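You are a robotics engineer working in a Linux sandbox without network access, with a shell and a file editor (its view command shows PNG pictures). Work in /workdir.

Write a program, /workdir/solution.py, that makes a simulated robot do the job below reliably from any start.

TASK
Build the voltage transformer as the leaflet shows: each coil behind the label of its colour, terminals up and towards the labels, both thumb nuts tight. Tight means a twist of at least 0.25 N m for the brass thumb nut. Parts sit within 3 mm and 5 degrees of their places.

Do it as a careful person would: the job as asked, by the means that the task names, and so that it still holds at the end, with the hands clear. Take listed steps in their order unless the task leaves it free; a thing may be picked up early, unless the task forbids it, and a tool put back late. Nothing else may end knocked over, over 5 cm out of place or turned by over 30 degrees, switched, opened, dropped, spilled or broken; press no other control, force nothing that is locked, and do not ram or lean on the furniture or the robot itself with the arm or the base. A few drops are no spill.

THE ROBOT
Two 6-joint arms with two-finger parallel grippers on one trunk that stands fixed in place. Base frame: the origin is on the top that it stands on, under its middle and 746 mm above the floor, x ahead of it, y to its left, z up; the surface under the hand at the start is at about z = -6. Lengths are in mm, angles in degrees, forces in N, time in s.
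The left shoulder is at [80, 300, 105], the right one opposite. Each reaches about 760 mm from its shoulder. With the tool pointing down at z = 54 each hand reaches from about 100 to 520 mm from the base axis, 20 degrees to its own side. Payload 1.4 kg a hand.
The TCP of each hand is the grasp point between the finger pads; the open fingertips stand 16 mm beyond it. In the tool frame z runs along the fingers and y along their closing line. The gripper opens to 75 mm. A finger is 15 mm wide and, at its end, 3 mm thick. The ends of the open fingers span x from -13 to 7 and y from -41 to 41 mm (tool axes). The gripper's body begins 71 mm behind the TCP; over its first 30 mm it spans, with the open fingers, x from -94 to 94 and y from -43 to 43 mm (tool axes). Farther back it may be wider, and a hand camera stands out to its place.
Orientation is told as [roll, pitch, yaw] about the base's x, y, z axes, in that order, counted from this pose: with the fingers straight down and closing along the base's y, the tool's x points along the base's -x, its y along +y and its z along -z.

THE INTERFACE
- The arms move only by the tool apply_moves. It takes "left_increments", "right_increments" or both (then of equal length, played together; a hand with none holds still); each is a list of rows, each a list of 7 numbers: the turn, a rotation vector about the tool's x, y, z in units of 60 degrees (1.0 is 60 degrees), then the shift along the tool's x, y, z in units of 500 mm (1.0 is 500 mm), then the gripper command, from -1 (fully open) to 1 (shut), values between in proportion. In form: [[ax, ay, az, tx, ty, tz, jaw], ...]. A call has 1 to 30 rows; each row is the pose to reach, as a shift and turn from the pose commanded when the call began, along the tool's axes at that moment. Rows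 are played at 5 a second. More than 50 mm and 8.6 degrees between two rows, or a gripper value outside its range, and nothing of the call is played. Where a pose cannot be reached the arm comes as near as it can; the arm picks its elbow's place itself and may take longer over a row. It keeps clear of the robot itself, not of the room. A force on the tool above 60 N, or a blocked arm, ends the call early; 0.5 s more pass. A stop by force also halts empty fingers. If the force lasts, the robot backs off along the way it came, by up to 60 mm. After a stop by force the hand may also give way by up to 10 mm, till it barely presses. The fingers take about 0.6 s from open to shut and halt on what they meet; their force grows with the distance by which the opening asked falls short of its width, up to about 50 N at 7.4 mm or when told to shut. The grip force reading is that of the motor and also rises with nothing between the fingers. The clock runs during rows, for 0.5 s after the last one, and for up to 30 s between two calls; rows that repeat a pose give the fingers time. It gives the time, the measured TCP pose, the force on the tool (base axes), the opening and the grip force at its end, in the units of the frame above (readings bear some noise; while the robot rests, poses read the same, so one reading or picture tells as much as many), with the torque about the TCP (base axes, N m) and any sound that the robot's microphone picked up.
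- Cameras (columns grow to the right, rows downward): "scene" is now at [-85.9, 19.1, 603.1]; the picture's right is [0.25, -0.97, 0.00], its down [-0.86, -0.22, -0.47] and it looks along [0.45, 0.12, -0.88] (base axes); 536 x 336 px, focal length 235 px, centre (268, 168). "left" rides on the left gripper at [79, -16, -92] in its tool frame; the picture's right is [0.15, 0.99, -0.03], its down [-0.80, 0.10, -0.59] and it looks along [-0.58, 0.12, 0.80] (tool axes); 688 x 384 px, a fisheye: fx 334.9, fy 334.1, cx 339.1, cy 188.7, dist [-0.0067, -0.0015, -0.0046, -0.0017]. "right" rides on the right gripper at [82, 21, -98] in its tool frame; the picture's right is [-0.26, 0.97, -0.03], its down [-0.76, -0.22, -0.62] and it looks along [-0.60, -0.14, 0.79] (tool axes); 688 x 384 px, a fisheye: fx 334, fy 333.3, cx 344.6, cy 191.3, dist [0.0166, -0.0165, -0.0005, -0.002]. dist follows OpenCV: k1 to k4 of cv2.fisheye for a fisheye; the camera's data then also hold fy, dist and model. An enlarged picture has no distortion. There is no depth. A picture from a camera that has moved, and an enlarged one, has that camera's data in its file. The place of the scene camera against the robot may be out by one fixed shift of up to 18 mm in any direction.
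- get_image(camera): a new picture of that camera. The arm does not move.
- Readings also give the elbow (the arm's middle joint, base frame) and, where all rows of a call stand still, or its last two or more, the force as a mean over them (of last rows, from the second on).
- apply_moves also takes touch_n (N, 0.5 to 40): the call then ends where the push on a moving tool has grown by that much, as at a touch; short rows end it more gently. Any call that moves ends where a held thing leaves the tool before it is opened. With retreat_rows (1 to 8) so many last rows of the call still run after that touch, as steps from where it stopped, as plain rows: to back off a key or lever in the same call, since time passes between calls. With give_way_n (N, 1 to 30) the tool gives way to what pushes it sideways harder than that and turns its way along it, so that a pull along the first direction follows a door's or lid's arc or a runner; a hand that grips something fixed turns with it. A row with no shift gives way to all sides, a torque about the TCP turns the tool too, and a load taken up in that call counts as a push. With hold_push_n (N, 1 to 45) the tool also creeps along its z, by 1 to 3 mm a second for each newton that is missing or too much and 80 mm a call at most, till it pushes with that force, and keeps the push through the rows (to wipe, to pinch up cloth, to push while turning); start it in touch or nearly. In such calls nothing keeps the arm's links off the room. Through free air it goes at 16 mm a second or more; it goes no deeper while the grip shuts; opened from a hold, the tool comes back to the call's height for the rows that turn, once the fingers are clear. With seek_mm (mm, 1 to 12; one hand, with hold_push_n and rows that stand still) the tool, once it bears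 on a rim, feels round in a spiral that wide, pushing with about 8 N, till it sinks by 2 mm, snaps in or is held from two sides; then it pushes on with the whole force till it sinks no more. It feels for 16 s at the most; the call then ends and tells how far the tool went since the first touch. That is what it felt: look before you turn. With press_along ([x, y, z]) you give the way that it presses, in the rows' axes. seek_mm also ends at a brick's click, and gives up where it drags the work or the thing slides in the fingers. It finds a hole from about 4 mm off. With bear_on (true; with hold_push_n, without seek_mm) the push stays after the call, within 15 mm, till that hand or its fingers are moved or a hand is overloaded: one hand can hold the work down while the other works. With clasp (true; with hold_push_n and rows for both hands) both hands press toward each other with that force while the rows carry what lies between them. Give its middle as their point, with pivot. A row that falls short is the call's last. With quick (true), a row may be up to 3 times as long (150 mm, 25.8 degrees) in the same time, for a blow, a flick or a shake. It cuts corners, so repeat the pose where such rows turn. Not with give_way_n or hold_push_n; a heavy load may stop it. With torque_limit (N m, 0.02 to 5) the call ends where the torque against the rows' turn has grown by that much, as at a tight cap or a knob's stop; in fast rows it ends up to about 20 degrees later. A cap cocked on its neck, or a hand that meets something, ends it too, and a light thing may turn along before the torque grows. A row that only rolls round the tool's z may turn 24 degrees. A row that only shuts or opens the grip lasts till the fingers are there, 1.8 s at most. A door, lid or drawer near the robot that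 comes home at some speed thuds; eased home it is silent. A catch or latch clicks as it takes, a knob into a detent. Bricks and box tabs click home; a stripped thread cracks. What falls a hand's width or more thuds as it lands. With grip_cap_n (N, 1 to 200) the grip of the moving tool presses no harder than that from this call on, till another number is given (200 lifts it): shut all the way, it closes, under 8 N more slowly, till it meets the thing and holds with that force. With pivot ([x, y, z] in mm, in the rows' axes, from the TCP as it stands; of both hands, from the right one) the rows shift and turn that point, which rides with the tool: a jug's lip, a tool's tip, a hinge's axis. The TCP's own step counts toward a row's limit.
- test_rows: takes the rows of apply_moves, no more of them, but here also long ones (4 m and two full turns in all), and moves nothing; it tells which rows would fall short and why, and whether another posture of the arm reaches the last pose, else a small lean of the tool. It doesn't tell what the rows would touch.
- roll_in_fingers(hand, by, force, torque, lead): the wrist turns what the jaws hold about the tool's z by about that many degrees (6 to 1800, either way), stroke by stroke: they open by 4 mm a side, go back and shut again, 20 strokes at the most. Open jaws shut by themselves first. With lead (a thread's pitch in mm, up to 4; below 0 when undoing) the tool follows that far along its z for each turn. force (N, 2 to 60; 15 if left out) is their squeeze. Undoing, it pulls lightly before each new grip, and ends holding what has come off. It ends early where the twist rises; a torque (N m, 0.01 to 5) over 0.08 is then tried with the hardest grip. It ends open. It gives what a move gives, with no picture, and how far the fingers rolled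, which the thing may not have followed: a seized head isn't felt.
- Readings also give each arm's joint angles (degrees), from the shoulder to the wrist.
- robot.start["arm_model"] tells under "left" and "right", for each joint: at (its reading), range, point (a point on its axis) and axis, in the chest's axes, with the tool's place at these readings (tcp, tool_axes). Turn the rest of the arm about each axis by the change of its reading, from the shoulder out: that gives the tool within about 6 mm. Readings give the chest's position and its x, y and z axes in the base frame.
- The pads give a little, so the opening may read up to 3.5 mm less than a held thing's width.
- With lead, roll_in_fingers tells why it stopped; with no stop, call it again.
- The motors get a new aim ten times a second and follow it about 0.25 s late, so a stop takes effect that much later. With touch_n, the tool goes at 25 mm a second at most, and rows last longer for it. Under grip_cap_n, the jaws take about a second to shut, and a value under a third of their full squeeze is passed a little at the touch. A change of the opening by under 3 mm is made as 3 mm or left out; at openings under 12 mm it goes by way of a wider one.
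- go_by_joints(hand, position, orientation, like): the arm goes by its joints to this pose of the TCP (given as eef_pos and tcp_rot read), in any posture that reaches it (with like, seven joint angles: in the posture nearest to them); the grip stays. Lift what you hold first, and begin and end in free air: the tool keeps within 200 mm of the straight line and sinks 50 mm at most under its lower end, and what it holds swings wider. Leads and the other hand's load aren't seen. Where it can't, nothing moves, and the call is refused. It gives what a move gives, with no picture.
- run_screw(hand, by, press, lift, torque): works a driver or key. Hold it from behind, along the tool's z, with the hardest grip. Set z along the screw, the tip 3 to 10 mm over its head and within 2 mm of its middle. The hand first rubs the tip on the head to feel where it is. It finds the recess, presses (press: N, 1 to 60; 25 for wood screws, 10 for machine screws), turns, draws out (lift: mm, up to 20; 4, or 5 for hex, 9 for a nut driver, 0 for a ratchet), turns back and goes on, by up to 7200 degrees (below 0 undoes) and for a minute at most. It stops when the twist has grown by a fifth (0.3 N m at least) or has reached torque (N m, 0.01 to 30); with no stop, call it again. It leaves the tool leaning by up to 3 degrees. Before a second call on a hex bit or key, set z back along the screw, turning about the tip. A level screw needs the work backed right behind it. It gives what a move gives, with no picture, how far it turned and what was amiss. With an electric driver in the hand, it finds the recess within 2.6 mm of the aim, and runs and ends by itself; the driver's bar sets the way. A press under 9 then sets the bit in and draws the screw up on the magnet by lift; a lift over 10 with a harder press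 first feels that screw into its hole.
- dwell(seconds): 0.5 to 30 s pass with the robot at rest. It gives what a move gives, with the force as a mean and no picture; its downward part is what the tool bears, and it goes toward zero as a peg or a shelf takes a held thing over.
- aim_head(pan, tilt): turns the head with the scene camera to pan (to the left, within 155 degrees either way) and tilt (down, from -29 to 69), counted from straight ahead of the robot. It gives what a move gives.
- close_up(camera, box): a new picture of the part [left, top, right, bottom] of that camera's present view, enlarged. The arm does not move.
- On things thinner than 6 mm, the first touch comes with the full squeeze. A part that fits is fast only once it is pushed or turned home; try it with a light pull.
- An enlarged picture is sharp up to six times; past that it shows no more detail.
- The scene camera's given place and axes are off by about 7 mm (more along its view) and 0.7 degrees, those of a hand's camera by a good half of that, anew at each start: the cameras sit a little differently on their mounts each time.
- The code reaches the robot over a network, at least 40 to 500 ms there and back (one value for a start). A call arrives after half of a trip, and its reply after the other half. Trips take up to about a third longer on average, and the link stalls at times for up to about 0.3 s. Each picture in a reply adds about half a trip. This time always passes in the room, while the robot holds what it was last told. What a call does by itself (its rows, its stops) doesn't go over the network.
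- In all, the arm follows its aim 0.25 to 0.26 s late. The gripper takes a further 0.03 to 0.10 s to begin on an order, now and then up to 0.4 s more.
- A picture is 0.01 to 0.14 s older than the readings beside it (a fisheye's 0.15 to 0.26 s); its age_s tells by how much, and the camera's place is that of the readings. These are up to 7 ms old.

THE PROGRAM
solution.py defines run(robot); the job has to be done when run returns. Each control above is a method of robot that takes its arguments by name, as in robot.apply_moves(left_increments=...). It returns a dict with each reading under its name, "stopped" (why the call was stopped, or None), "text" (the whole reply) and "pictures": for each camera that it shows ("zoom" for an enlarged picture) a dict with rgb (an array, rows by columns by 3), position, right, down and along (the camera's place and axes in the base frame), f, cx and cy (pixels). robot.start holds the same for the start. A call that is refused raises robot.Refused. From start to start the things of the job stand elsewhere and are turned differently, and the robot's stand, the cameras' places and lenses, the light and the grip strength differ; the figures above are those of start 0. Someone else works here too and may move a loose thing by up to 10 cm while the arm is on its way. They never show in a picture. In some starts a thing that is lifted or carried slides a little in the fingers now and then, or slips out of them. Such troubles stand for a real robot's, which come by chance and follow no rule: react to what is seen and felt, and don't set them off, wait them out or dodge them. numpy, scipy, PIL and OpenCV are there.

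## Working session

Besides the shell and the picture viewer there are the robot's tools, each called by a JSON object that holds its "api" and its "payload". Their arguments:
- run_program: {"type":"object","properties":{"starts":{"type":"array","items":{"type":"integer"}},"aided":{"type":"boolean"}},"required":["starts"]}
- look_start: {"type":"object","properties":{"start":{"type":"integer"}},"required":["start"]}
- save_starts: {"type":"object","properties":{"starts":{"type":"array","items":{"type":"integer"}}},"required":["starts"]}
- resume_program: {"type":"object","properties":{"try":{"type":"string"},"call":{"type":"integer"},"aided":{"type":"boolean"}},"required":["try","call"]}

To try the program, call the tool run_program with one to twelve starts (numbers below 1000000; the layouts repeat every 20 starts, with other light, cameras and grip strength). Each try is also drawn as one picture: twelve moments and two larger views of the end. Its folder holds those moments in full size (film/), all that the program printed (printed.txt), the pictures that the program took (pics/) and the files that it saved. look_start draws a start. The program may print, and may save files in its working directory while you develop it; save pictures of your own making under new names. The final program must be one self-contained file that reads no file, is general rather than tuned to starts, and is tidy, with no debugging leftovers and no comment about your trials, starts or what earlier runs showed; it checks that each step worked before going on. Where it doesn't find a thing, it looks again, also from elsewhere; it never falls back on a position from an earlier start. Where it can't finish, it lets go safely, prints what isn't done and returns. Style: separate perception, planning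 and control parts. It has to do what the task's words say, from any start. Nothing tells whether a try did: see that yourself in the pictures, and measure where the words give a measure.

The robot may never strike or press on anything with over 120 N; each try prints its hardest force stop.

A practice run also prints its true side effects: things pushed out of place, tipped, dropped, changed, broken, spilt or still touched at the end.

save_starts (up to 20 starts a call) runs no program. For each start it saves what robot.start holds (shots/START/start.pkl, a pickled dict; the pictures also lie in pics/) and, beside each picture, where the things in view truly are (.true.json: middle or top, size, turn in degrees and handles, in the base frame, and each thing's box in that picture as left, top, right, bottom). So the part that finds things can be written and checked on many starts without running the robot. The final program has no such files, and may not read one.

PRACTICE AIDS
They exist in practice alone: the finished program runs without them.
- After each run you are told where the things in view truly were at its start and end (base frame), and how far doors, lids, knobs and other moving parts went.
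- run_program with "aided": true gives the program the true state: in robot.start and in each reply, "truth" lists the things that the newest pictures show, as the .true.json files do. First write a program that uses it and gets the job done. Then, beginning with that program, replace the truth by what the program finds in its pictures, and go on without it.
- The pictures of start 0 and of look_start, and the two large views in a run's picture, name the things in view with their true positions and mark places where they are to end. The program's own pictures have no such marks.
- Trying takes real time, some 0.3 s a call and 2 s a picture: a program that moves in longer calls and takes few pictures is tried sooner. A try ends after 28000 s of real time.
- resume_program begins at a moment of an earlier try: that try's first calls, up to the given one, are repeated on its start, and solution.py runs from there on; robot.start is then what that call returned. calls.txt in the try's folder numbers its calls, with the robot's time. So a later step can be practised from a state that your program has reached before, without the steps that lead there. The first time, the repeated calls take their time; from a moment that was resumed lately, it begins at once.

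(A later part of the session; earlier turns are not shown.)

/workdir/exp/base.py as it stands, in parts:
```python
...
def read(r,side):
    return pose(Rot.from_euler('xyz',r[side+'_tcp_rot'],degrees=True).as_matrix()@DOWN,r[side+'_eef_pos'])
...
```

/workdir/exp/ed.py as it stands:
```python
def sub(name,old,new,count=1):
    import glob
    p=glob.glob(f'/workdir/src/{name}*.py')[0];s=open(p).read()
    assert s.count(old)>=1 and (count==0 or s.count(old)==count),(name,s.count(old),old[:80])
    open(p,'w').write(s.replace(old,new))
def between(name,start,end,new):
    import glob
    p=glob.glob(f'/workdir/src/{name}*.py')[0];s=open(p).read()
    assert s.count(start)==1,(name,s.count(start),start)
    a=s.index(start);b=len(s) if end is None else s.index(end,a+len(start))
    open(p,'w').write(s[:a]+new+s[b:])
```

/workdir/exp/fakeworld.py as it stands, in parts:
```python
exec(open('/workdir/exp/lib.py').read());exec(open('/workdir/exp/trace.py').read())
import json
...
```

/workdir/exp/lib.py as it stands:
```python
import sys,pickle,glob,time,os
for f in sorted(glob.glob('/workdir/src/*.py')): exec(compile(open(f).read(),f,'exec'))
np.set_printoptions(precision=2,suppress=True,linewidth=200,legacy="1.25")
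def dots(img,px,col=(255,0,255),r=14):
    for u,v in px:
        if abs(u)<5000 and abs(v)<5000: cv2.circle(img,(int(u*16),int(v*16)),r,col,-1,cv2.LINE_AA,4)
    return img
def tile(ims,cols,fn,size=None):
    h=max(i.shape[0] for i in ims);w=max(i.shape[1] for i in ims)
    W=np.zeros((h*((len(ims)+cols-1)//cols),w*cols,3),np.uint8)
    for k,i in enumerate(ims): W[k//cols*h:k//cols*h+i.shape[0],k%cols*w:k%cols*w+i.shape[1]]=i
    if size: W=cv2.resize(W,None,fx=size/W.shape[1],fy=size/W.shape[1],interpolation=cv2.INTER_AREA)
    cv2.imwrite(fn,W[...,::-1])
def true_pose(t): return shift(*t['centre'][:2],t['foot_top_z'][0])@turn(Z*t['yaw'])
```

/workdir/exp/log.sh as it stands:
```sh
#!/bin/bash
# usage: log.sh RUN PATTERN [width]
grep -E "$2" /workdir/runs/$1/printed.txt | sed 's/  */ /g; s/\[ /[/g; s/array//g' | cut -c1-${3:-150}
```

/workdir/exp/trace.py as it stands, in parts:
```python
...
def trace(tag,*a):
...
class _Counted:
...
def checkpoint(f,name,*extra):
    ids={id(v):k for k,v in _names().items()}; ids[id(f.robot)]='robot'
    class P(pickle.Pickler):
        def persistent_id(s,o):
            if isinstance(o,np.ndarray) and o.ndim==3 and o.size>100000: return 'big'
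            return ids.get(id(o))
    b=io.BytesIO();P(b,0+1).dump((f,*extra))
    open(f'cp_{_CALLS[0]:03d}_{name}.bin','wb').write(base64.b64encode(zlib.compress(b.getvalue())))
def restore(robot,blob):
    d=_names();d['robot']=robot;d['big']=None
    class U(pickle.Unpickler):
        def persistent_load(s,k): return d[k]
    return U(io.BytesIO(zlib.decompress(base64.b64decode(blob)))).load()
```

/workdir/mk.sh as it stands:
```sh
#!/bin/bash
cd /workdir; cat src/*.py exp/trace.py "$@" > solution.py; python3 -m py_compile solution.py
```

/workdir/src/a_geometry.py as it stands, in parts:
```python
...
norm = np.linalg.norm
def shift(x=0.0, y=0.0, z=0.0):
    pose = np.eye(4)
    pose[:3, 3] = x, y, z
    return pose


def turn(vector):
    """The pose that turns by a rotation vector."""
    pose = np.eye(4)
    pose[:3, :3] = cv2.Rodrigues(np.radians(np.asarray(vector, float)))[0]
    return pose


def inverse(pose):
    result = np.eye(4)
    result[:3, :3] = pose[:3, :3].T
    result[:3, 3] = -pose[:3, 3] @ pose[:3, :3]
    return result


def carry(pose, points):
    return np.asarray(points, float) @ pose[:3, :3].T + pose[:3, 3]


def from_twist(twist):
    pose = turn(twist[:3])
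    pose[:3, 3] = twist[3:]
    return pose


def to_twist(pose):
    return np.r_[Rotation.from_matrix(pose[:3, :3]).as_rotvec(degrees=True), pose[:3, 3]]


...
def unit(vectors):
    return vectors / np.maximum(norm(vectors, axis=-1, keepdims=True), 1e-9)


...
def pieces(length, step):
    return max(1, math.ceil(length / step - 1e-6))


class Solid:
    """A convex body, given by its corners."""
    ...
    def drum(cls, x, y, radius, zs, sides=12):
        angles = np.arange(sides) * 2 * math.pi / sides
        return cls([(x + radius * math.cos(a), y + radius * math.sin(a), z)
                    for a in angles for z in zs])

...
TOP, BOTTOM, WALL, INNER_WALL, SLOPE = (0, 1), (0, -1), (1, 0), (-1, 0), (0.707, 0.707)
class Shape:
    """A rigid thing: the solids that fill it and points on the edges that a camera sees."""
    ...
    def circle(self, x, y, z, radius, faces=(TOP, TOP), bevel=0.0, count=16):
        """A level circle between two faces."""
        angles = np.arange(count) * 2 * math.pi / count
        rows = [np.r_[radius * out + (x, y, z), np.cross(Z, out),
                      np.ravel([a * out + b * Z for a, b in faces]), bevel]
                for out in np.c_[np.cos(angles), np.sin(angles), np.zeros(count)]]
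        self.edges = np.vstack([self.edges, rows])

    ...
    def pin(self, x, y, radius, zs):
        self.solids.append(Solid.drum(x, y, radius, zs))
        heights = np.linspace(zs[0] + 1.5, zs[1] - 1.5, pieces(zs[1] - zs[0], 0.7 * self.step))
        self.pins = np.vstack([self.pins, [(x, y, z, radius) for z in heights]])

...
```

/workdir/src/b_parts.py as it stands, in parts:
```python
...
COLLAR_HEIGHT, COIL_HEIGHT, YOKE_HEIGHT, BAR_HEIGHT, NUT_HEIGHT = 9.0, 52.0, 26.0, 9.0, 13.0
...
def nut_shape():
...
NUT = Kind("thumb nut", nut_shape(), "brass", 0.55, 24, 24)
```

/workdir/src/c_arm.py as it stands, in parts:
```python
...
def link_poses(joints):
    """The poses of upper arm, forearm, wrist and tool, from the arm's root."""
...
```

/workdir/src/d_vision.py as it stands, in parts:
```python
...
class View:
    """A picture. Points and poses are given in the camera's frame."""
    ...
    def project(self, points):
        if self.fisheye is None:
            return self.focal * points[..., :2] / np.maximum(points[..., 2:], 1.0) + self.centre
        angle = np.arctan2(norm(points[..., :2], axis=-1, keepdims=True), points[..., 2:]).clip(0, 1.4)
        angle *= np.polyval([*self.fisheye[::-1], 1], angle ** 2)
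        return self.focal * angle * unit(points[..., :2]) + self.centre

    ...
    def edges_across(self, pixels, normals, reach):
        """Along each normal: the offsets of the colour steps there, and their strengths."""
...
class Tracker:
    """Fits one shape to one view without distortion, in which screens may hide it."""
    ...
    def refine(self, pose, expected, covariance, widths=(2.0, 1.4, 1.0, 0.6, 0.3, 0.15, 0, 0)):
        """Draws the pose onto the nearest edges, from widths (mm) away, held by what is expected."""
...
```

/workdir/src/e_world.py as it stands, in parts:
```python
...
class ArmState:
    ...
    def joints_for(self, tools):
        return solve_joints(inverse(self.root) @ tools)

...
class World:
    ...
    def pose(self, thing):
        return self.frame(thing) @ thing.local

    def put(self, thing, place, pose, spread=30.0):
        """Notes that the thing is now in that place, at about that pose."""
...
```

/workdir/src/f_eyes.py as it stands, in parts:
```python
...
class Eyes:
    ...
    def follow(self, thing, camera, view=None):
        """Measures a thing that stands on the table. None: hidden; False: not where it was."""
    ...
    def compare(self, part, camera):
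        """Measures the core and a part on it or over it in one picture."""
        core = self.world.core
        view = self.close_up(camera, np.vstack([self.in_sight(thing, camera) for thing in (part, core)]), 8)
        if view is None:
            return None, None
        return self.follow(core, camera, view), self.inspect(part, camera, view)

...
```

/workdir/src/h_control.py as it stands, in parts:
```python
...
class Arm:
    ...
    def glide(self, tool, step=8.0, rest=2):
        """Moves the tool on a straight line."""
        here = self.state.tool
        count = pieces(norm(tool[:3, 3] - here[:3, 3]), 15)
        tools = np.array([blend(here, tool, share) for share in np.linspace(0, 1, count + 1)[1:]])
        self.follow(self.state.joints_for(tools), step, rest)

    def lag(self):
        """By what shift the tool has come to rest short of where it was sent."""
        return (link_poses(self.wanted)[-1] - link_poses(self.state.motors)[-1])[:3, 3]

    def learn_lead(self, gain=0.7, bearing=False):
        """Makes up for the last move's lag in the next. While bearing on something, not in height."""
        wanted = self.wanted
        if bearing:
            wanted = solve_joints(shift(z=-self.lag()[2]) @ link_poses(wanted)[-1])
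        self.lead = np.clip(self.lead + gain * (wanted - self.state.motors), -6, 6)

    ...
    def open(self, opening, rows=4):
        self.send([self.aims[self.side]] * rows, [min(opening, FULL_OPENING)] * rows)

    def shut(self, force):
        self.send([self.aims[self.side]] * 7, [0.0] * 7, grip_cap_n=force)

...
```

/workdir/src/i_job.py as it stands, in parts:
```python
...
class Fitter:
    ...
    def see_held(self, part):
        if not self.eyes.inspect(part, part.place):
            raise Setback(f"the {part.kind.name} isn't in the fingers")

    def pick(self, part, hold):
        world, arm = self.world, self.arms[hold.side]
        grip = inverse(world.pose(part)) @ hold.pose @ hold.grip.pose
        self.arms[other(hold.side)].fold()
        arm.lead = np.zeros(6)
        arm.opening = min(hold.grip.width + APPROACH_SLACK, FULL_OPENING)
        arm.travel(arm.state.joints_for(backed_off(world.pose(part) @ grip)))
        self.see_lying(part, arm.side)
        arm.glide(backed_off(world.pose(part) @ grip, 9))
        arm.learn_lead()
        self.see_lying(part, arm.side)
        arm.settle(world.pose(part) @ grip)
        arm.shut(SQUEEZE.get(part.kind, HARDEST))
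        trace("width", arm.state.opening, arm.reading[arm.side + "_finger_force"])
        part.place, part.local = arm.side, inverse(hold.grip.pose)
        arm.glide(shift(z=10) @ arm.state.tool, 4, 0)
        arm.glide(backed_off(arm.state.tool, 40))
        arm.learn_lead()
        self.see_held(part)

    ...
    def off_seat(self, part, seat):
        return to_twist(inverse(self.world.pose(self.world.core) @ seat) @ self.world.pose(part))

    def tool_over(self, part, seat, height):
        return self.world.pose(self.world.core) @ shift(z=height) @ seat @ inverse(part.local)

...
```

View /tmp/m.png

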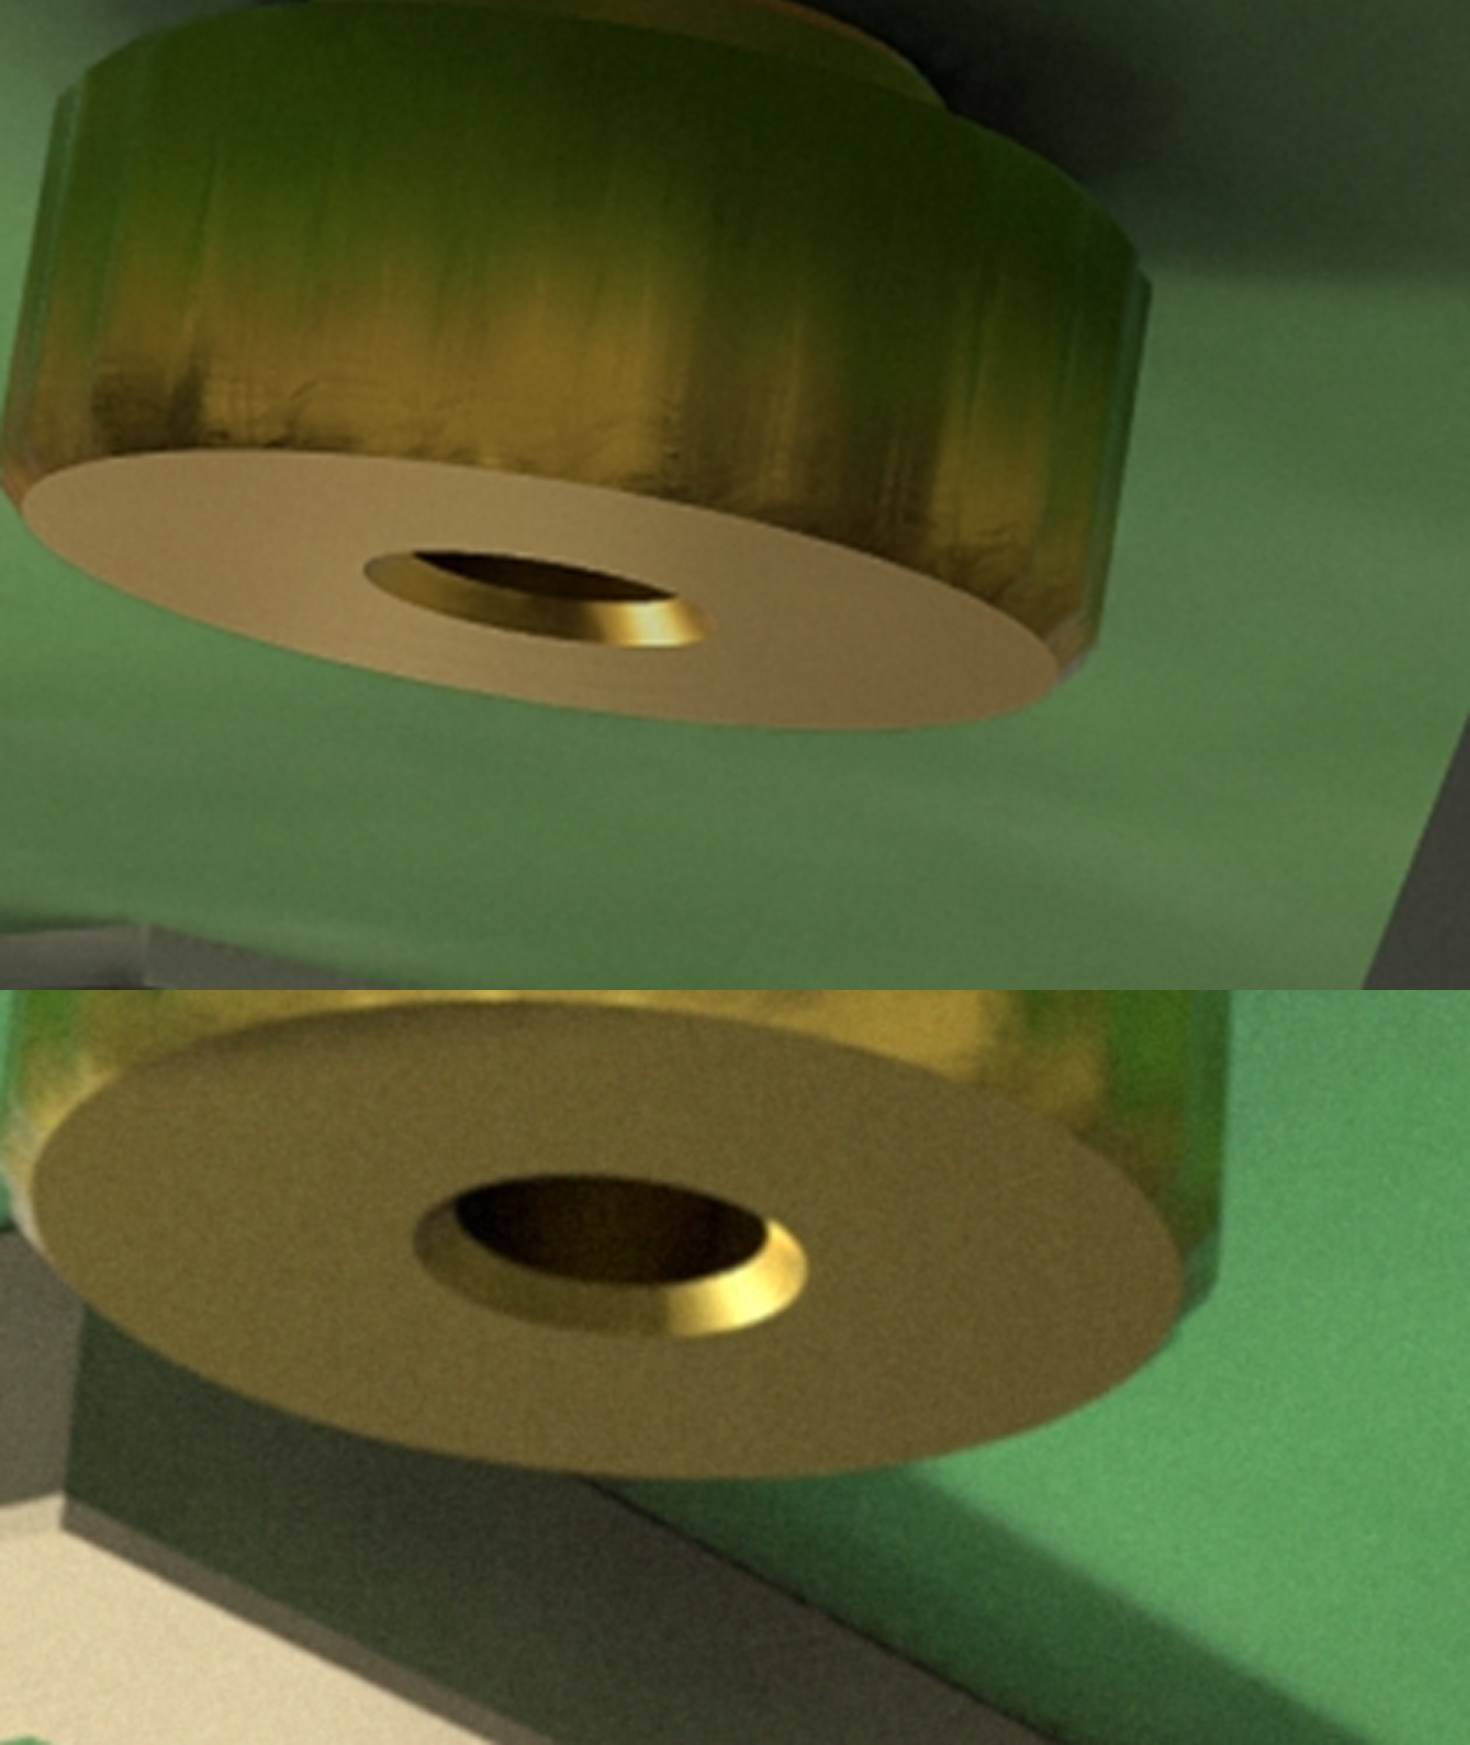

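```bash
cd /workdir && cat > /tmp/n.py <<'EOF'
exec(open('/workdir/exp/lib.py').read())
from scipy.optimize import least_squares
P=pickle.load(open('/tmp/nuts.pkl','rb'))
V=[View(p) for p in P]
# hand-picked top ellipse: left,right,near,far in the 620-px sheet
E=[((218,402),(415,415),(310,353),(320,461)),((133,372),(431,400),(285,322),(290,445)),((149,350),(464,365),(305,307),(310,421)),((167,982),(437,1020),(305,976),(300,1030)),((148,985),(455,1030),(305,986),(300,1032))]
def circ(r,z,a): return np.c_[r*np.cos(a),r*np.sin(a),0*a+z]
poses=[]
for v,e in zip(V,E):
    e=np.array(e)*688/620
    pts=np.array([(12,0,13),(-12,0,13),(0,-12,13),(0,12,13)],float)
    R0=np.eye(4);R0[:3,:3]=np.array([[-1,0,0],[0,0.3,0.954],[0,0.954,-0.3]]).T;R0[:3,3]=(0,0,130)
    r=least_squares(lambda x:np.r_[(v.project(carry(R0@from_twist(x),pts))-e).ravel(),x[:3]*.02],np.zeros(6))
    p=R0@from_twist(r.x);f=Tracker(v,NUT.shape).refine(p,p,np.diag([9,9,1,5,5,5.])**2,(1,1,.6,.6,.3,.3,.15,0,0));print(f.support,f.pose[:3,3]);poses.append(f.pose)
names='rh rb zb R r3 z3 rboss z0'.split();x0=np.array([4.1,3.3,12.2,12.8,12.05,3.1,8,0.])
def model(x,pose,k):
    eye=inverse(pose)[:3,3];a0=math.atan2(eye[1],eye[0]);rh,rb,zb,R,r3,z3,rbo,z0=x
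    G=[(12.05,13,a0+np.radians(np.arange(0,360,5))),(rh,13,a0+np.radians(np.arange(0,360,10))),(rb,zb,a0+np.radians(np.arange(140,221,8))),(r3,z3,a0+np.radians(np.r_[-70:-25:5,30:71:5]))]
    if k>=3: G.append((rbo,z0,a0+np.radians(np.arange(-60,61,5))))
    pts=[circ(r,z,a) for r,z,a in G];d=[circ(1,0,a+math.pi/2) for r,z,a in G]
    if k in(0,1,3):
        b=math.acos(R/norm(eye[:2]))
        for s in(-1,1): pts.append(circ(R,np.linspace(5,11,8),np.full(8,a0+s*b)));d.append(np.tile(Z,(8,1)))
    return carry(pose,np.vstack(pts)),np.vstack(d)@pose[:3,:3].T
x=x0.copy()
for reach in (8,5,3,3):
    obs=[]
    for k,(v,p) in enumerate(zip(V,poses)):
        pt,d=model(x,p,k);px=v.project(pt);n=unit(v.project(pt+d*.1)-px)[:,::-1]*(1,-1)
        o,s=v.edges_across(px,n,reach);b=(s/(1+(o/3)**2)).argmax(1);i=np.arange(len(b))
        obs.append((px+n*o[i,b][:,None],n*(s[i,b]>0)[:,None]))
    def res(y): return np.concatenate([((v.project(model(y[:8],p@from_twist(y[8+6*k:14+6*k]),k)[0])-obs[k][0])*obs[k][1]).sum(1) for k,(v,p) in enumerate(zip(V,poses))]+[y[10::6]])
    r=least_squares(res,np.r_[x,np.zeros(30)],loss='cauchy',f_scale=.5);x=r.x[:8];poses=[p@from_twist(r.x[8+6*k:14+6*k]) for k,p in enumerate(poses)]
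    print(dict(zip(names,x.round(2))),np.median(abs(r.fun)))
print([norm(p[:3,3]).round(1) for p in poses])
pickle.dump(poses,open('/tmp/nutposes.pkl','wb'))
tile([cv2.resize(dots(P[k]['rgb'].copy(),V[k].project(model(x,poses[k],k)[0]),r=8)[200:500,150:560],None,fx=2,fy=2) for k in (3,4)],2,'/tmp/m.png')
EOF
python3 /tmp/n.py
```

```text
0.9150943396226415 [ -9.9  -51.4  166.94]
1.0 [-11.23 -27.96 147.1 ]
0.8773584905660378 [ -7.14 -21.04 135.62]
0.0 [  0.48  27.15 139.19]
0.0 [ -0.86  29.17 133.78]
{'rh': 4.11, 'rb': 3.17, 'zb': 12.22, 'R': 12.83, 'r3': 12.3, 'z3': 3.21, 'rboss': 9.24, 'z0': 1.08} 0.061163171137412084
{'rh': 4.11, 'rb': 3.14, 'zb': 12.24, 'R': 12.83, 'r3': 12.31, 'z3': 3.23, 'rboss': 3.69, 'z0': -2.01} 0.05257924116958529
{'rh': 4.11, 'rb': 3.12, 'zb': 12.25, 'R': 12.82, 'r3': 12.32, 'z3': 3.24, 'rboss': 5.75, 'z0': -1.45} 0.04248409933897415
{'rh': 4.11, 'rb': 3.13, 'zb': 12.24, 'R': 12.83, 'r3': 12.32, 'z3': 3.23, 'rboss': 2.44, 'z0': -2.79} 0.038821703568391125
[175.2, 150.5, 137.8, 138.9, 135.5]
```

View /tmp/m.png

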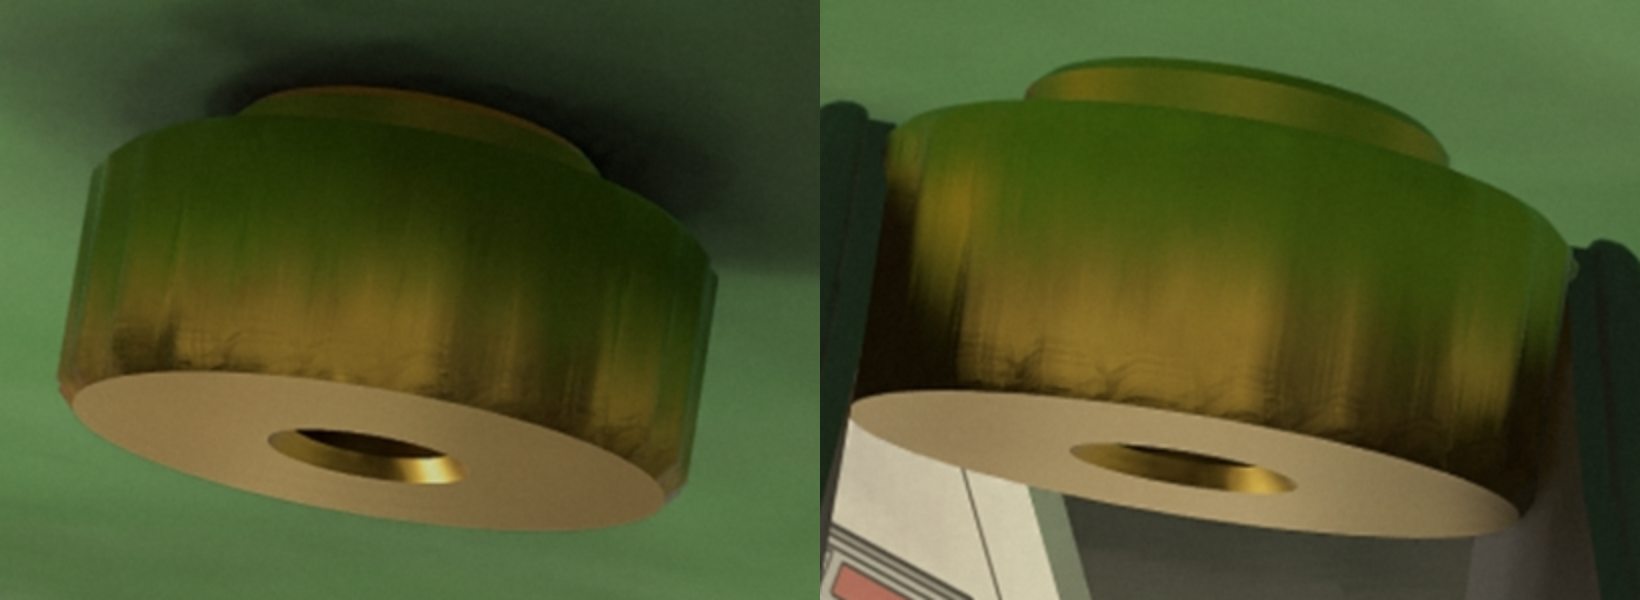

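```bash
cd /workdir && sed -i 's|e=np.array(e)\*688/620|e=np.array(e)%620*688/620|' /tmp/n.py && python3 /tmp/n.py
```

```text
0.9150943396226415 [ -9.9  -51.4  166.94]
1.0 [-11.23 -27.96 147.1 ]
0.8773584905660378 [ -7.14 -21.04 135.62]
1.0 [  0.7  -28.76 136.37]
0.9166666666666666 [ -0.88 -19.98 131.53]
{'rh': 4.1, 'rb': 3.2, 'zb': 12.21, 'R': 12.85, 'r3': 12.19, 'z3': 3.12, 'rboss': 7.12, 'z0': 0.08} 0.11726745011476375
{'rh': 4.1, 'rb': 3.2, 'zb': 12.2, 'R': 12.85, 'r3': 12.19, 'z3': 3.12, 'rboss': 7.21, 'z0': 0.1} 0.10391242499895373
{'rh': 4.1, 'rb': 3.21, 'zb': 12.2, 'R': 12.85, 'r3': 12.19, 'z3': 3.11, 'rboss': 7.22, 'z0': 0.11} 0.0980056553406938
{'rh': 4.1, 'rb': 3.21, 'zb': 12.2, 'R': 12.85, 'r3': 12.19, 'z3': 3.11, 'rboss': 7.22, 'z0': 0.11} 0.10072613161532537
[175.2, 150.5, 137.9, 140.0, 133.8]
```

```bash
cd /workdir && cat > /tmp/e.py <<'EOF'
exec(open('/workdir/exp/ed.py').read())
between('b_','def nut_shape():','def leaflet_shape','''def nut_shape():
    shape = Shape(1.8)
    shape.pin(0, 0, 13.0, (3.0, NUT_HEIGHT))
    shape.solids.append(Solid.drum(0, 0, 7.8, (0, 3), 8))
    shape.circle(0, 0, NUT_HEIGHT, 12.2, (TOP, SLOPE), count=56)
    shape.circle(0, 0, NUT_HEIGHT, 4.15, count=20)
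    shape.circle(0, 0, 3.0, 13.0, (BOTTOM, WALL), 0.7, 32)
    shape.circle(0, 0, 0.0, 7.8, (BOTTOM, WALL), 0.5, 28)
    return shape


''')
EOF
python3 /tmp/e.py
cat > exp/res.sh <<'EOF'
#!/bin/bash
# res.sh checkpoint-file experiment.py
cd /workdir; echo "_BLOB='$(cat $1)'" > /tmp/blob.py; ./mk.sh /tmp/blob.py $2
EOF
chmod +x exp/res.sh
cat >> exp/trace.py <<'EOF'
def quiet(): print(' '*2100+'.')
EOF
cat > exp/t3.py <<'EOF'
def run(robot):
    self,part,seat,mouth=restore(robot,_BLOB)
    arm=self.arms[part.place];side=arm.side;w=self.world
    def look(tag):
        r=arm.reading
        s=self.eyes.compare(part,side);trace(tag,s,self.off_seat(part,seat),'lag',arm.lag(),'F',r[side+'_wrist_force'],'M',r[side+'_moment'],r[side+'_grip_width'])
    self.see_held(part)
    for attempt in range(5):
        for k in range(8):
            arm.glide(self.tool_over(part,seat,mouth+2));arm.learn_lead(.6);look('hover')
            if norm(self.off_seat(part,seat)[3:5])<0.6: break
        for k in range(3):
            arm.glide(self.tool_over(part,seat,mouth-2.5),2);arm.learn_lead(.6,True);look('press')
        if self.off_seat(part,seat)[5]<mouth-.5: break
    quiet()
EOF
exp/res.sh runs/014_start1/cp_122_nut.bin exp/t3.py
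```

```text
(no output)
```

{"api": "resume_program", "payload": {"try": "014_start1", "call": 122, "aided": true}}

```text
start 1: the program ran to its end; ended at 164 s after 23 calls; force stops 0; side effects: wv nut0 is still touched; picture: runs/015_start1/film.png
truly, at the start (base frame, mm): transformer core middle [180.0, -166.0, 67.0], turned 85.0 degrees; pressboard collar middle [283.0, 148.0, -4.0], turned -67.0 degrees; red coil middle [430.0, 58.0, 23.0], turned -110.0 degrees; pressboard collar middle [382.0, -49.0, -4.0], turned 175.0 degrees; blue coil middle [424.0, -181.0, 23.0], turned 110.0 degrees; iron yoke middle [91.0, -67.0, 5.0], turned 97.0 degrees; clamp bar middle [540.0, -415.0, -4.0], turned -34.0 degrees; brass thumb nut middle [413.0, 225.0, -2.0], turned -115.0 degrees; brass thumb nut middle [290.0, -372.0, -2.0], turned 41.0 degrees; transformer leaflet middle [590.0, -112.0, 124.0], turned -88.0 degrees
truly, at the end (base frame, mm): transformer core middle [180.0, -166.0, 67.0], turned 85.0 degrees; pressboard collar middle [283.0, 148.0, -4.0], turned -67.0 degrees; red coil middle [430.0, 58.0, 23.0], turned -110.0 degrees; pressboard collar middle [382.0, -49.0, -4.0], turned 175.0 degrees; blue coil middle [424.0, -181.0, 23.0], turned 110.0 degrees; iron yoke middle [180.0, -166.0, 107.0], turned 85.0 degrees; clamp bar middle [180.0, -166.0, 124.0], turned 85.0 degrees; brass thumb nut middle [183.0, -130.0, 146.0], turned -75.0 degrees; brass thumb nut middle [290.0, -372.0, -2.0], turned 41.0 degrees; transformer leaflet middle [590.0, -112.0, 124.0], turned -88.0 degrees
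] M [0.05, 0.08, -0.02] 24.3
  [22] follow core left sup 0.91 n 351 col 0.32 d [-0.03  0.04 -0.07 -0.45  0.27  0.34]
      miss [-0.03  0.04 -0.07 -0.45  0.27  0.34] chi 0
  [23] inspect thumb nut left sup 0.99 n 78 col 0.83 d [ 0.02 -0.04 -0.    0.35  0.04 -0.04]
137s press (True, True) [ 0.25 -0.02  0.14  0.3   0.47 11.22] lag [ 0.22 -0.15 -0.98] F [1.3, 8.0, -3.2] M [-0.01, 0.07, -0.02] 24.3
                                                                                                                                                                                                                                                                                                                                                                                                                                                                                                                                                                                                                                                                                                                                                                                                                                                                                                                                                                                                                                                                                                                                                                                                                                                                                                                                                                                                                                                                                                                                                                                                                                                                                                                                                                                                                                                                                                                                                                                                                                                                                  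                                                                                                  .
```

```bash
cd /workdir && r=$(ls runs | tail -1); echo $r; exp/log.sh $r "hover|press|stop|\[1\]" 170
```

```text
015_start1
 [1] inspect thumb nut left sup 0.97 n 77 col 0.98 d [0.02 -0.08 -0. 1.23 0.12 -0.14]
114s hover (True, True) [0.19 0.18 0.06 0.46 -1.25 13.37] lag [0.58 1.15 1.17] F [0.3, -6.6, 3.0] M [0.13, 0.11, -0.09] 24.3
116s hover (True, True) [0.16 0.18 0.06 0.5 -1.01 12.81] lag [-0.41 1.03 1.76] F [-0.6, -9.3, 2.9] M [0.08, 0.06, -0.05] 24.3
118s hover (True, True) [0.1 0.12 0.11 0.63 -1.06 13.52] lag [-0.82 1.03 1.12] F [0.3, -7.0, 0.9] M [0.08, 0.05, -0.02] 24.3
120s hover (True, True) [-0.14 0.07 0.16 0.37 -0.69 15.8 ] lag [-0.43 0.58 -0.58] F [-0.9, -8.9, 3.1] M [0.06, 0.01, -0.04] 24.3
122s hover (True, True) [-0.09 0.08 0.15 0.39 -0.71 15.8 ] lag [-0.15 0.73 -0.83] F [-0.8, -9.8, 2.4] M [0.02, 0.05, -0.09] 24.3
124s hover (True, True) [-0.46 -0.24 0.11 0.34 0.59 14.01] lag [0.34 -0.33 0.97] F [-0.2, -9.4, 3.5] M [0.03, 0.11, -0.02] 24.3
126s hover (True, True) [-0.97 -0.48 0.08 0.99 -1.13 18.65] lag [-0.18 1.09 -2.75] F [0.8, 9.6, -4.8] M [-0.09, 0.04, -0.01] 24.3
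128s hover (True, True) [-0.45 -0.38 0.14 0.81 -0.96 16.57] lag [0.03 1.24 -1.37] F [0.8, 9.5, -4.4] M [-0.09, 0.06, -0.01] 24.3
131s press (True, True) [0.1 0. 0.11 -0.28 1.31 12.72] lag [-0.17 -1.21 -2.11] F [0.4, 0.5, 2.1] M [0.08, 0.05, -0.03] 24.3
134s press (True, True) [0.1 -0. 0.12 -0.3 1.31 12.72] lag [-0.2 -1.34 -2.18] F [-0.4, -1.0, 2.6] M [0.05, 0.08, -0.02] 24.3
137s press (True, True) [0.25 -0.02 0.14 0.3 0.47 11.22] lag [0.22 -0.15 -0.98] F [1.3, 8.0, -3.2] M [-0.01, 0.07, -0.02] 24.3
```

```bash
cd /workdir && sed -i "s/def quiet(): print(' '\*2100+'.')/def quiet(): print(' '*2600+'.')/" exp/trace.py && cat > exp/t3.py <<'EOF'
def run(robot):
    robot=_Counted(robot)
    self,part,seat,mouth=restore(robot,_BLOB)
    arm=self.arms[part.place];side=arm.side;w=self.world
    def say(tag):
        r=arm.reading;t=[x for x in r['text'].split('\n') if 'ound' in x or 'stop' in x]
        trace(tag,'lag',arm.lag(),'dq',arm.wanted-arm.state.motors,'F',r[side+'_wrist_force'],'M',r[side+'_moment'],'w',r[side+'_grip_width'],r[side+'_finger_force'],t)
    def look(tag):
        r=arm.reading
        s=self.eyes.compare(part,side);trace(tag,s,self.off_seat(part,seat),'lag',arm.lag(),'F',r[side+'_wrist_force'],'M',r[side+'_moment'],r[side+'_grip_width'])
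    self.see_held(part)
    for attempt in range(5):
        for k in range(4):
            arm.glide(self.tool_over(part,seat,mouth+2));arm.learn_lead(.6);look('hover')
            if norm(self.off_seat(part,seat)[3:5])<1: break
        for k in range(5):
            arm.glide(self.tool_over(part,seat,min(mouth,self.off_seat(part,seat)[5])-2.5),2);arm.learn_lead(.6,True);look('press')
        if self.off_seat(part,seat)[5]<mouth-1: break
    h=self.off_seat(part,seat)[5];grip=inverse(part.local)
    def arc(a,b,h):
        C=w.pose(w.core)@seat
        arm.follow(arm.state.joints_for(np.array([C@shift(z=h)@turn(k*Z)@grip for k in np.linspace(a,b,pieces(abs(b-a),6)+1)[1:]])))
    for a in range(0,120,30):
        arc(-a,-a-30,h-1.5);say('turned');look('held')
    for k in range(6):
        arm.open(38);w.put(part,'core',w.pose(part));arm.lead=np.zeros(6);look('free')
        h=self.off_seat(part,seat)[5]
        arc(-120,0,h+1);look('free')
        arm.shut(15);look('shut')
        arc(0,-120,h);say('turned');look('held')
    arm.open(38);look('free')
    checkpoint(self,'on',part,seat,mouth,grip)
    quiet()
EOF
exp/res.sh runs/014_start1/cp_122_nut.bin exp/t3.py
```

```text
(no output)
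```

{"api": "resume_program", "payload": {"try": "014_start1", "call": 122, "aided": true}}

```text
start 1: the program ran to its end; ended at 268 s after 75 calls; force stops 0; side effects: none; picture: runs/016_start1/film.png
truly, at the start (base frame, mm): transformer core middle [180.0, -166.0, 67.0], turned 85.0 degrees; pressboard collar middle [283.0, 148.0, -4.0], turned -67.0 degrees; red coil middle [430.0, 58.0, 23.0], turned -110.0 degrees; pressboard collar middle [382.0, -49.0, -4.0], turned 175.0 degrees; blue coil middle [424.0, -181.0, 23.0], turned 110.0 degrees; iron yoke middle [91.0, -67.0, 5.0], turned 97.0 degrees; clamp bar middle [540.0, -415.0, -4.0], turned -34.0 degrees; brass thumb nut middle [413.0, 225.0, -2.0], turned -115.0 degrees; brass thumb nut middle [290.0, -372.0, -2.0], turned 41.0 degrees; transformer leaflet middle [590.0, -112.0, 124.0], turned -88.0 degrees
truly, at the end (base frame, mm): transformer core middle [180.0, -166.0, 67.0], turned 85.0 degrees; pressboard collar middle [283.0, 148.0, -4.0], turned -67.0 degrees; red coil middle [430.0, 58.0, 23.0], turned -110.0 degrees; pressboard collar middle [382.0, -49.0, -4.0], turned 175.0 degrees; blue coil middle [424.0, -181.0, 23.0], turned 110.0 degrees; iron yoke middle [180.0, -166.0, 107.0], turned 85.0 degrees; clamp bar middle [180.0, -166.0, 124.0], turned 85.0 degrees; brass thumb nut middle [183.0, -131.0, 139.0], turned -161.0 degrees; brass thumb nut middle [290.0, -372.0, -2.0], turned 41.0 degrees; transformer leaflet middle [590.0, -112.0, 124.0], turned -88.0 degrees
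                                                                                                                                                                                                                                                                                                                                                                                                                                                                                                                                                                                                                                                                                                                                                                                                                                                                                                                                                                                                                                                                                                                                                                                                                                                                                                                                                                                                                                                                                                                                                                                                                                                                                                                                                                                                                                                                                                                                                                                                                                                                                                                                                                                                                                                                                                                                                                                                                                                                                                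                                                                                                  .
```

```bash
cd /workdir && r=$(ls runs | tail -1); echo $r; ls runs/$r | grep cp_; exp/log.sh $r "hover|press|stop|turned|held|free|shut" 170
```

```text
016_start1
cp_075_on.bin
4s hover (True, True) [0.19 0.19 0.06 0.4 -1.22 13.38] lag [0.59 1.05 1.17] F [-0.2, -5.3, 2.9] M [0.12, 0.03, -0.07] 24.3
6s hover (True, True) [0.2 0.21 0.08 0.4 -1.08 12.97] lag [0.03 1.18 1.65] F [0.0, -2.6, -0.5] M [0.05, 0.09, -0.08] 24.3
8s hover (True, True) [-0.27 0.02 0.06 0.3 -0.7 13.38] lag [-1.01 0.36 1.46] F [-0.1, -9.1, 2.9] M [0.09, 0.04, -0.04] 24.3
10s press (True, True) [-0.5 -0.09 0.11 0.62 -1.21 13.22] lag [-0.33 1.61 -2.78] F [-0.3, 7.8, -4.4] M [-0.03, 0.08, -0.05] 24.3
13s press (True, True) [-0.6 -0.16 0.11 0.86 -1.83 14.35] lag [-0.44 1.35 -3.13] F [-0.6, 7.6, -4.7] M [-0.04, 0.05, -0.03] 24.3
15s press (True, True) [-0.56 -0.11 0.17 0.76 -1.65 14.39] lag [-0.47 1.46 -3.86] F [-0.9, -2.9, 1.4] M [-0.07, 0.06, 0.02] 24.3
17s press (True, True) [-0.04 -0.03 0.13 0.12 0.71 10.26] lag [1.06 -0.24 -0.19] F [-1.1, 0.0, -2.0] M [-0.02, 0.1, -0.06] 24.3
21s press (True, True) [0.01 -0.13 0.18 0.2 0.69 8.55] lag [0.32 -0.5 -0.97] F [0.3, -7.9, 3.1] M [0.05, 0.09, -0.03] 24.3
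25s turned lag [-2.08 -0.28 -1.49] dq [0.05 -0.62 1.27 -1.32 -1.02 -0.64] F [-0.1, -8.5, 3.2] M [0.08, 0.0, 0.06] w 24.3 52.2 []
26s held (True, True) [0.56 -0.19 -29.13 0.42 0.39 9.05] lag [-2.08 -0.28 -1.49] F [-0.1, -8.5, 3.2] M [0.08, 0.0, 0.06] 24.3
30s turned lag [-0.65 0.18 -1.4 ] dq [0.14 -0.12 0.51 -0.44 -0.75 -0.72] F [-2.1, 1.4, -4.5] M [-0.09, 0.02, 0.05] w 24.3 52.2 []
31s held (True, True) [0.02 0.02 -59.25 0.08 0.53 8.21] lag [-0.65 0.18 -1.4 ] F [-2.1, 1.4, -4.5] M [-0.09, 0.02, 0.05] 24.3
35s turned lag [0.38 0.21 -2.92] dq [0.17 0.01 0.68 -0.53 -0.5 -0.86] F [-6.3, 5.9, -3.8] M [-0.02, -0.01, 0.08] w 24.3 51.7 []
36s held (True, True) [0.05 -0.22 -89.2 0.58 0.54 11.6 ] lag [0.38 0.21 -2.92] F [-6.3, 5.9, -3.8] M [-0.02, -0.01, 0.08] 24.3
40s turned lag [-0.12 -0.41 -2.63] dq [0.09 0.59 -0.28 0.37 -0.39 -0.5 ] F [-7.7, 7.1, -4.7] M [0.02, -0.02, 0.1] w 24.3 51.4 []
41s held (True, True) [0.05 -0.71 -119.52 0.46 0.19 9.55] lag [-0.12 -0.41 -2.63] F [-7.7, 7.1, -4.7] M [0.02, -0.02, 0.1] 24.3
45s free (True, True) [-0.19 -0.24 -119.53 -0.05 -0.12 5.77] lag [0.98 -0.21 -2.93] F [-0.2, -0.2, -0.6] M [0.0, 0.01, -0.02] 38.4
50s free (True, True) [0.01 -0.11 -119.53 0.12 0.09 5.76] lag [1.48 1.3 0.21] F [0.7, 7.9, -4.5] M [-0.06, 0.01, -0.06] 38.4
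54s shut (True, True) [-0.07 -0.05 -119.53 0.16 0.16 5.83] lag [0.28 -0.3 0.11] F [1.0, 8.5, -0.8] M [-0.06, 0.03, -0.08] 25.2
64s turned lag [-0.24 -0.05 0.74] dq [0.14 0.2 -0.36 0.5 -0.54 -0.8 ] F [1.6, -3.6, 2.0] M [0.07, 0.03, 0.06] w 24.9 14.5 []
65s held (True, True) [-0.06 -0.3 -119.53 -0.05 -0.1 5.36] lag [-0.24 -0.05 0.74] F [1.6, -3.6, 2.0] M [0.07, 0.03, 0.06] 24.9
68s free (True, True) [-0.19 -0.27 -119.53 -0.2 -0.37 5.31] lag [0.16 0.05 0.64] F [-0.5, 0.8, -0.1] M [-0.03, 0.04, 0.02] 37.8
74s free (True, True) [-0.02 -0.1 -119.53 0.31 0.13 5.43] lag [0.97 1.13 -0.14] F [0.2, 2.0, -0.8] M [-0.05, 0.08, -0.05] 37.8
79s shut (True, True) [-0.01 -0. -119.53 0.44 0.11 5.4 ] lag [-0.13 0.03 0.46] F [0.8, 8.1, -0.4] M [-0.11, 0.08, -0.04] 23.7
89s turned lag [-0.62 -0.03 0.65] dq [0.16 0.31 -0.48 0.73 -0.74 -1.19] F [-5.1, 7.6, 0.6] M [0.1, 0.01, 0.11] w 23.7 12.4 []
90s held (True, True) [-0.15 -0.25 -119.53 0.08 -0.04 5.05] lag [-0.62 -0.03 0.65] F [-5.1, 7.6, 0.6] M [0.1, 0.01, 0.11] 23.7
94s free (True, True) [-0.18 -0.28 -119.53 -0.15 -0.31 5.02] lag [-0.12 -0.03 0.45] F [-0.6, 0.3, 0.8] M [0.0, 0.0, -0.01] 37.5
99s free (True, True) [-0.04 -0.03 -119.53 0.28 0.08 5.15] lag [0.35 2.12 -0.66] F [1.5, 9.0, -4.2] M [-0.06, 0.01, -0.07] 37.5
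104s shut (True, True) [-0.07 -0.14 -119.53 0.18 0.18 5.2 ] lag [-0.55 -0.18 0.54] F [0.4, -6.0, 3.2] M [0.05, 0.02, -0.05] 25.2
113s turned lag [-0.29 0.28 0.75] dq [0.15 0.59 -1.03 1.27 -0.57 -1.18] F [-6.9, 7.2, 0.7] M [0.02, -0.12, 0.1] w 25.2 12.2 []
114s held (True, True) [-0.18 -0.29 -119.53 0.15 0.04 4.72] lag [-0.29 0.28 0.75] F [-6.9, 7.2, 0.7] M [0.02, -0.12, 0.1] 25.2
118s free (True, True) [-0.18 -0.3 -119.53 -0.27 -0.39 4.54] lag [0.21 0.48 0.95] F [-0.7, 0.3, 0.4] M [-0.01, -0.03, 0.04] 38.1
123s free (True, True) [-0.02 -0.02 -119.53 0.27 -0.05 4.84] lag [0.85 0.92 -0.36] F [1.1, 9.4, -4.9] M [-0.05, 0.09, -0.1] 38.1
128s shut (True, True) [-0.09 -0.09 -119.53 0.25 0.06 4.75] lag [0.35 0.12 -0.46] F [0.7, 8.9, -0.1] M [-0.01, 0.04, -0.07] 24.6
138s turned lag [0.18 0.09 0.16] dq [0.16 0.81 -1.28 1.45 -0.47 -1.31] F [-5.7, 7.0, 0.2] M [0.13, -0.04, 0.1] w 23.7 9.8 []
139s held (True, True) [-0.11 -0.31 -119.53 -0.15 -0.1 4.34] lag [0.18 0.09 0.16] F [-5.7, 7.0, 0.2] M [0.13, -0.04, 0.1] 23.7
143s free (True, True) [-0.17 -0.28 -119.53 -0.2 -0.31 4.37] lag [0.48 0.19 -0.14] F [-1.4, 1.1, -0.4] M [-0.01, -0.01, -0.01] 37.8
149s free (True, True) [-0.04 -0.02 -119.53 0.19 0.03 4.54] lag [0.87 1.87 -0.51] F [0.6, 8.5, -3.5] M [-0.02, 0.06, -0.08] 37.8
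153s shut (True, True) [-0. -0.09 -119.53 0.22 0.1 4.53] lag [0.07 -0.43 -0.41] F [-0.5, -7.4, 6.3] M [0.09, 0.06, 0.0] 25.2
162s turned lag [-0.93 -0.25 0.41] dq [0.01 0.4 -0.66 0.82 -0.44 -1.02] F [-6.1, 8.0, -0.3] M [0.11, -0.03, 0.09] w 25.2 11.9 []
163s held (True, True) [-0.14 -0.38 -119.53 0.02 0.09 4. ] lag [-0.93 -0.25 0.41] F [-6.1, 8.0, -0.3] M [0.11, -0.03, 0.09] 25.2
167s free (True, True) [-0.21 -0.35 -119.53 -0.25 -0.19 4.04] lag [-0.53 -0.25 0.01] F [0.1, 1.5, -0.6] M [0.02, 0.0, -0.01] 38.1
172s free (True, True) [-0.01 -0.08 -119.53 0.31 0.11 4.16] lag [1.26 1.12 -0.32] F [1.5, 9.1, -4.3] M [-0.03, 0.07, -0.07] 38.1
177s shut (True, True) [0.04 0.04 -119.53 0.17 0.03 4.16] lag [0.66 0.12 -0.12] F [1.2, 9.8, -0.3] M [-0.11, 0.04, -0.09] 24.6
186s turned lag [-1.46 -0.69 0.6 ] dq [0.02 0.46 -0.71 0.86 -0.76 -1.24] F [-3.4, 5.6, 0.2] M [0.17, -0.01, 0.13] w 23.7 14.3 []
188s held (True, True) [-0.19 -0.39 -119.53 0. 0.1 3.73] lag [-1.46 -0.69 0.6 ] F [-3.4, 5.6, 0.2] M [0.17, -0.01, 0.13] 23.7
191s free (True, True) [-0.19 -0.29 -119.53 -0.06 -0.26 3.84] lag [-1.06 -0.59 0.3 ] F [-0.4, 0.7, -0.4] M [0.03, -0.01, 0.03] 37.5
```

```bash
cd /workdir && tail -2 runs/016_start1/calls.txt; cat > exp/t4.py <<'EOF'
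def run(robot):
    robot=_Counted(robot)
    self,part,seat,mouth,grip=restore(robot,_BLOB)
    arm=self.arms['left'];side=arm.side;w=self.world
    def say(tag):
        r=arm.reading;t=[x for x in r['text'].split('\n') if 'ound' in x or 'stop' in x]
        dy=to_twist(link_poses(arm.state.motors)[-1]@inverse(link_poses(arm.wanted)[-1]))[2]
        trace(tag,'lag',arm.lag(),'dyaw %.2f'%dy,'M',r[side+'_moment'],'w',r[side+'_grip_width'],r[side+'_finger_force'],t)
    def look(tag):
        s=self.eyes.compare(part,side);trace(tag,s,self.off_seat(part,seat)[3:],w.belief[w.core])
    def arc(a,b,h):
        C=w.pose(w.core)@seat
        arm.follow(arm.state.joints_for(np.array([C@shift(z=h)@turn(k*Z)@grip for k in np.linspace(a,b,pieces(abs(b-a),6)+1)[1:]])))
    for k in range(14):
        h=self.off_seat(part,seat)[5]
        if k==9: checkpoint(self,'near',part,seat,mouth,grip)
        arc(-120,0,h+1)
        arm.shut(10)
        for a in range(0,120,40 if k>8 else 120):
            arc(-a,-a-(40 if k>8 else 120),h+1);say('turned')
        arm.open(38);look('free')
    checkpoint(self,'on',part,seat,mouth,grip)
    print(arm.reading['truth'])
    quiet()
EOF
exp/res.sh runs/016_start1/cp_075_on.bin exp/t4.py
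```

```text
196 267.8 s apply_moves
197 267.9 s close_up
```

{"api": "resume_program", "payload": {"try": "016_start1", "call": 197, "aided": true}}

```text
start 1: the program ran to its end; ended at 496 s after 80 calls; force stops 0; side effects: none; picture: runs/017_start1/film.png
truly, at the start (base frame, mm): transformer core middle [180.0, -166.0, 67.0], turned 85.0 degrees; pressboard collar middle [283.0, 148.0, -4.0], turned -67.0 degrees; red coil middle [430.0, 58.0, 23.0], turned -110.0 degrees; pressboard collar middle [382.0, -49.0, -4.0], turned 175.0 degrees; blue coil middle [424.0, -181.0, 23.0], turned 110.0 degrees; iron yoke middle [91.0, -67.0, 5.0], turned 97.0 degrees; clamp bar middle [540.0, -415.0, -4.0], turned -34.0 degrees; brass thumb nut middle [413.0, 225.0, -2.0], turned -115.0 degrees; brass thumb nut middle [290.0, -372.0, -2.0], turned 41.0 degrees; transformer leaflet middle [590.0, -112.0, 124.0], turned -88.0 degrees
truly, at the end (base frame, mm): transformer core middle [180.0, -166.0, 67.0], turned 85.0 degrees; pressboard collar middle [283.0, 148.0, -4.0], turned -67.0 degrees; red coil middle [430.0, 58.0, 23.0], turned -110.0 degrees; pressboard collar middle [382.0, -49.0, -4.0], turned 175.0 degrees; blue coil middle [424.0, -181.0, 23.0], turned 110.0 degrees; iron yoke middle [180.0, -166.0, 107.0], turned 85.0 degrees; clamp bar middle [180.0, -165.0, 124.0], turned 87.0 degrees; brass thumb nut middle [183.0, -131.0, 135.0], turned 165.0 degrees; brass thumb nut middle [290.0, -372.0, -2.0], turned 41.0 degrees; transformer leaflet middle [590.0, -112.0, 124.0], turned -88.0 degrees
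                                                                                                                                                                                                                                                                                                                                                                                                                                                                                                                                                                                                                                                                                                                                                                                                                                                                                                                                                                                                                                                                                                                                                                                                                                                                                                                                                                                                                                                                                                                                                                                                                                                                                                                                                                                                                                                                                                                                                                                                                                                                                                                                                                                                                                                                                                                                                                                                                                                                                                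                                                                                                  .
```

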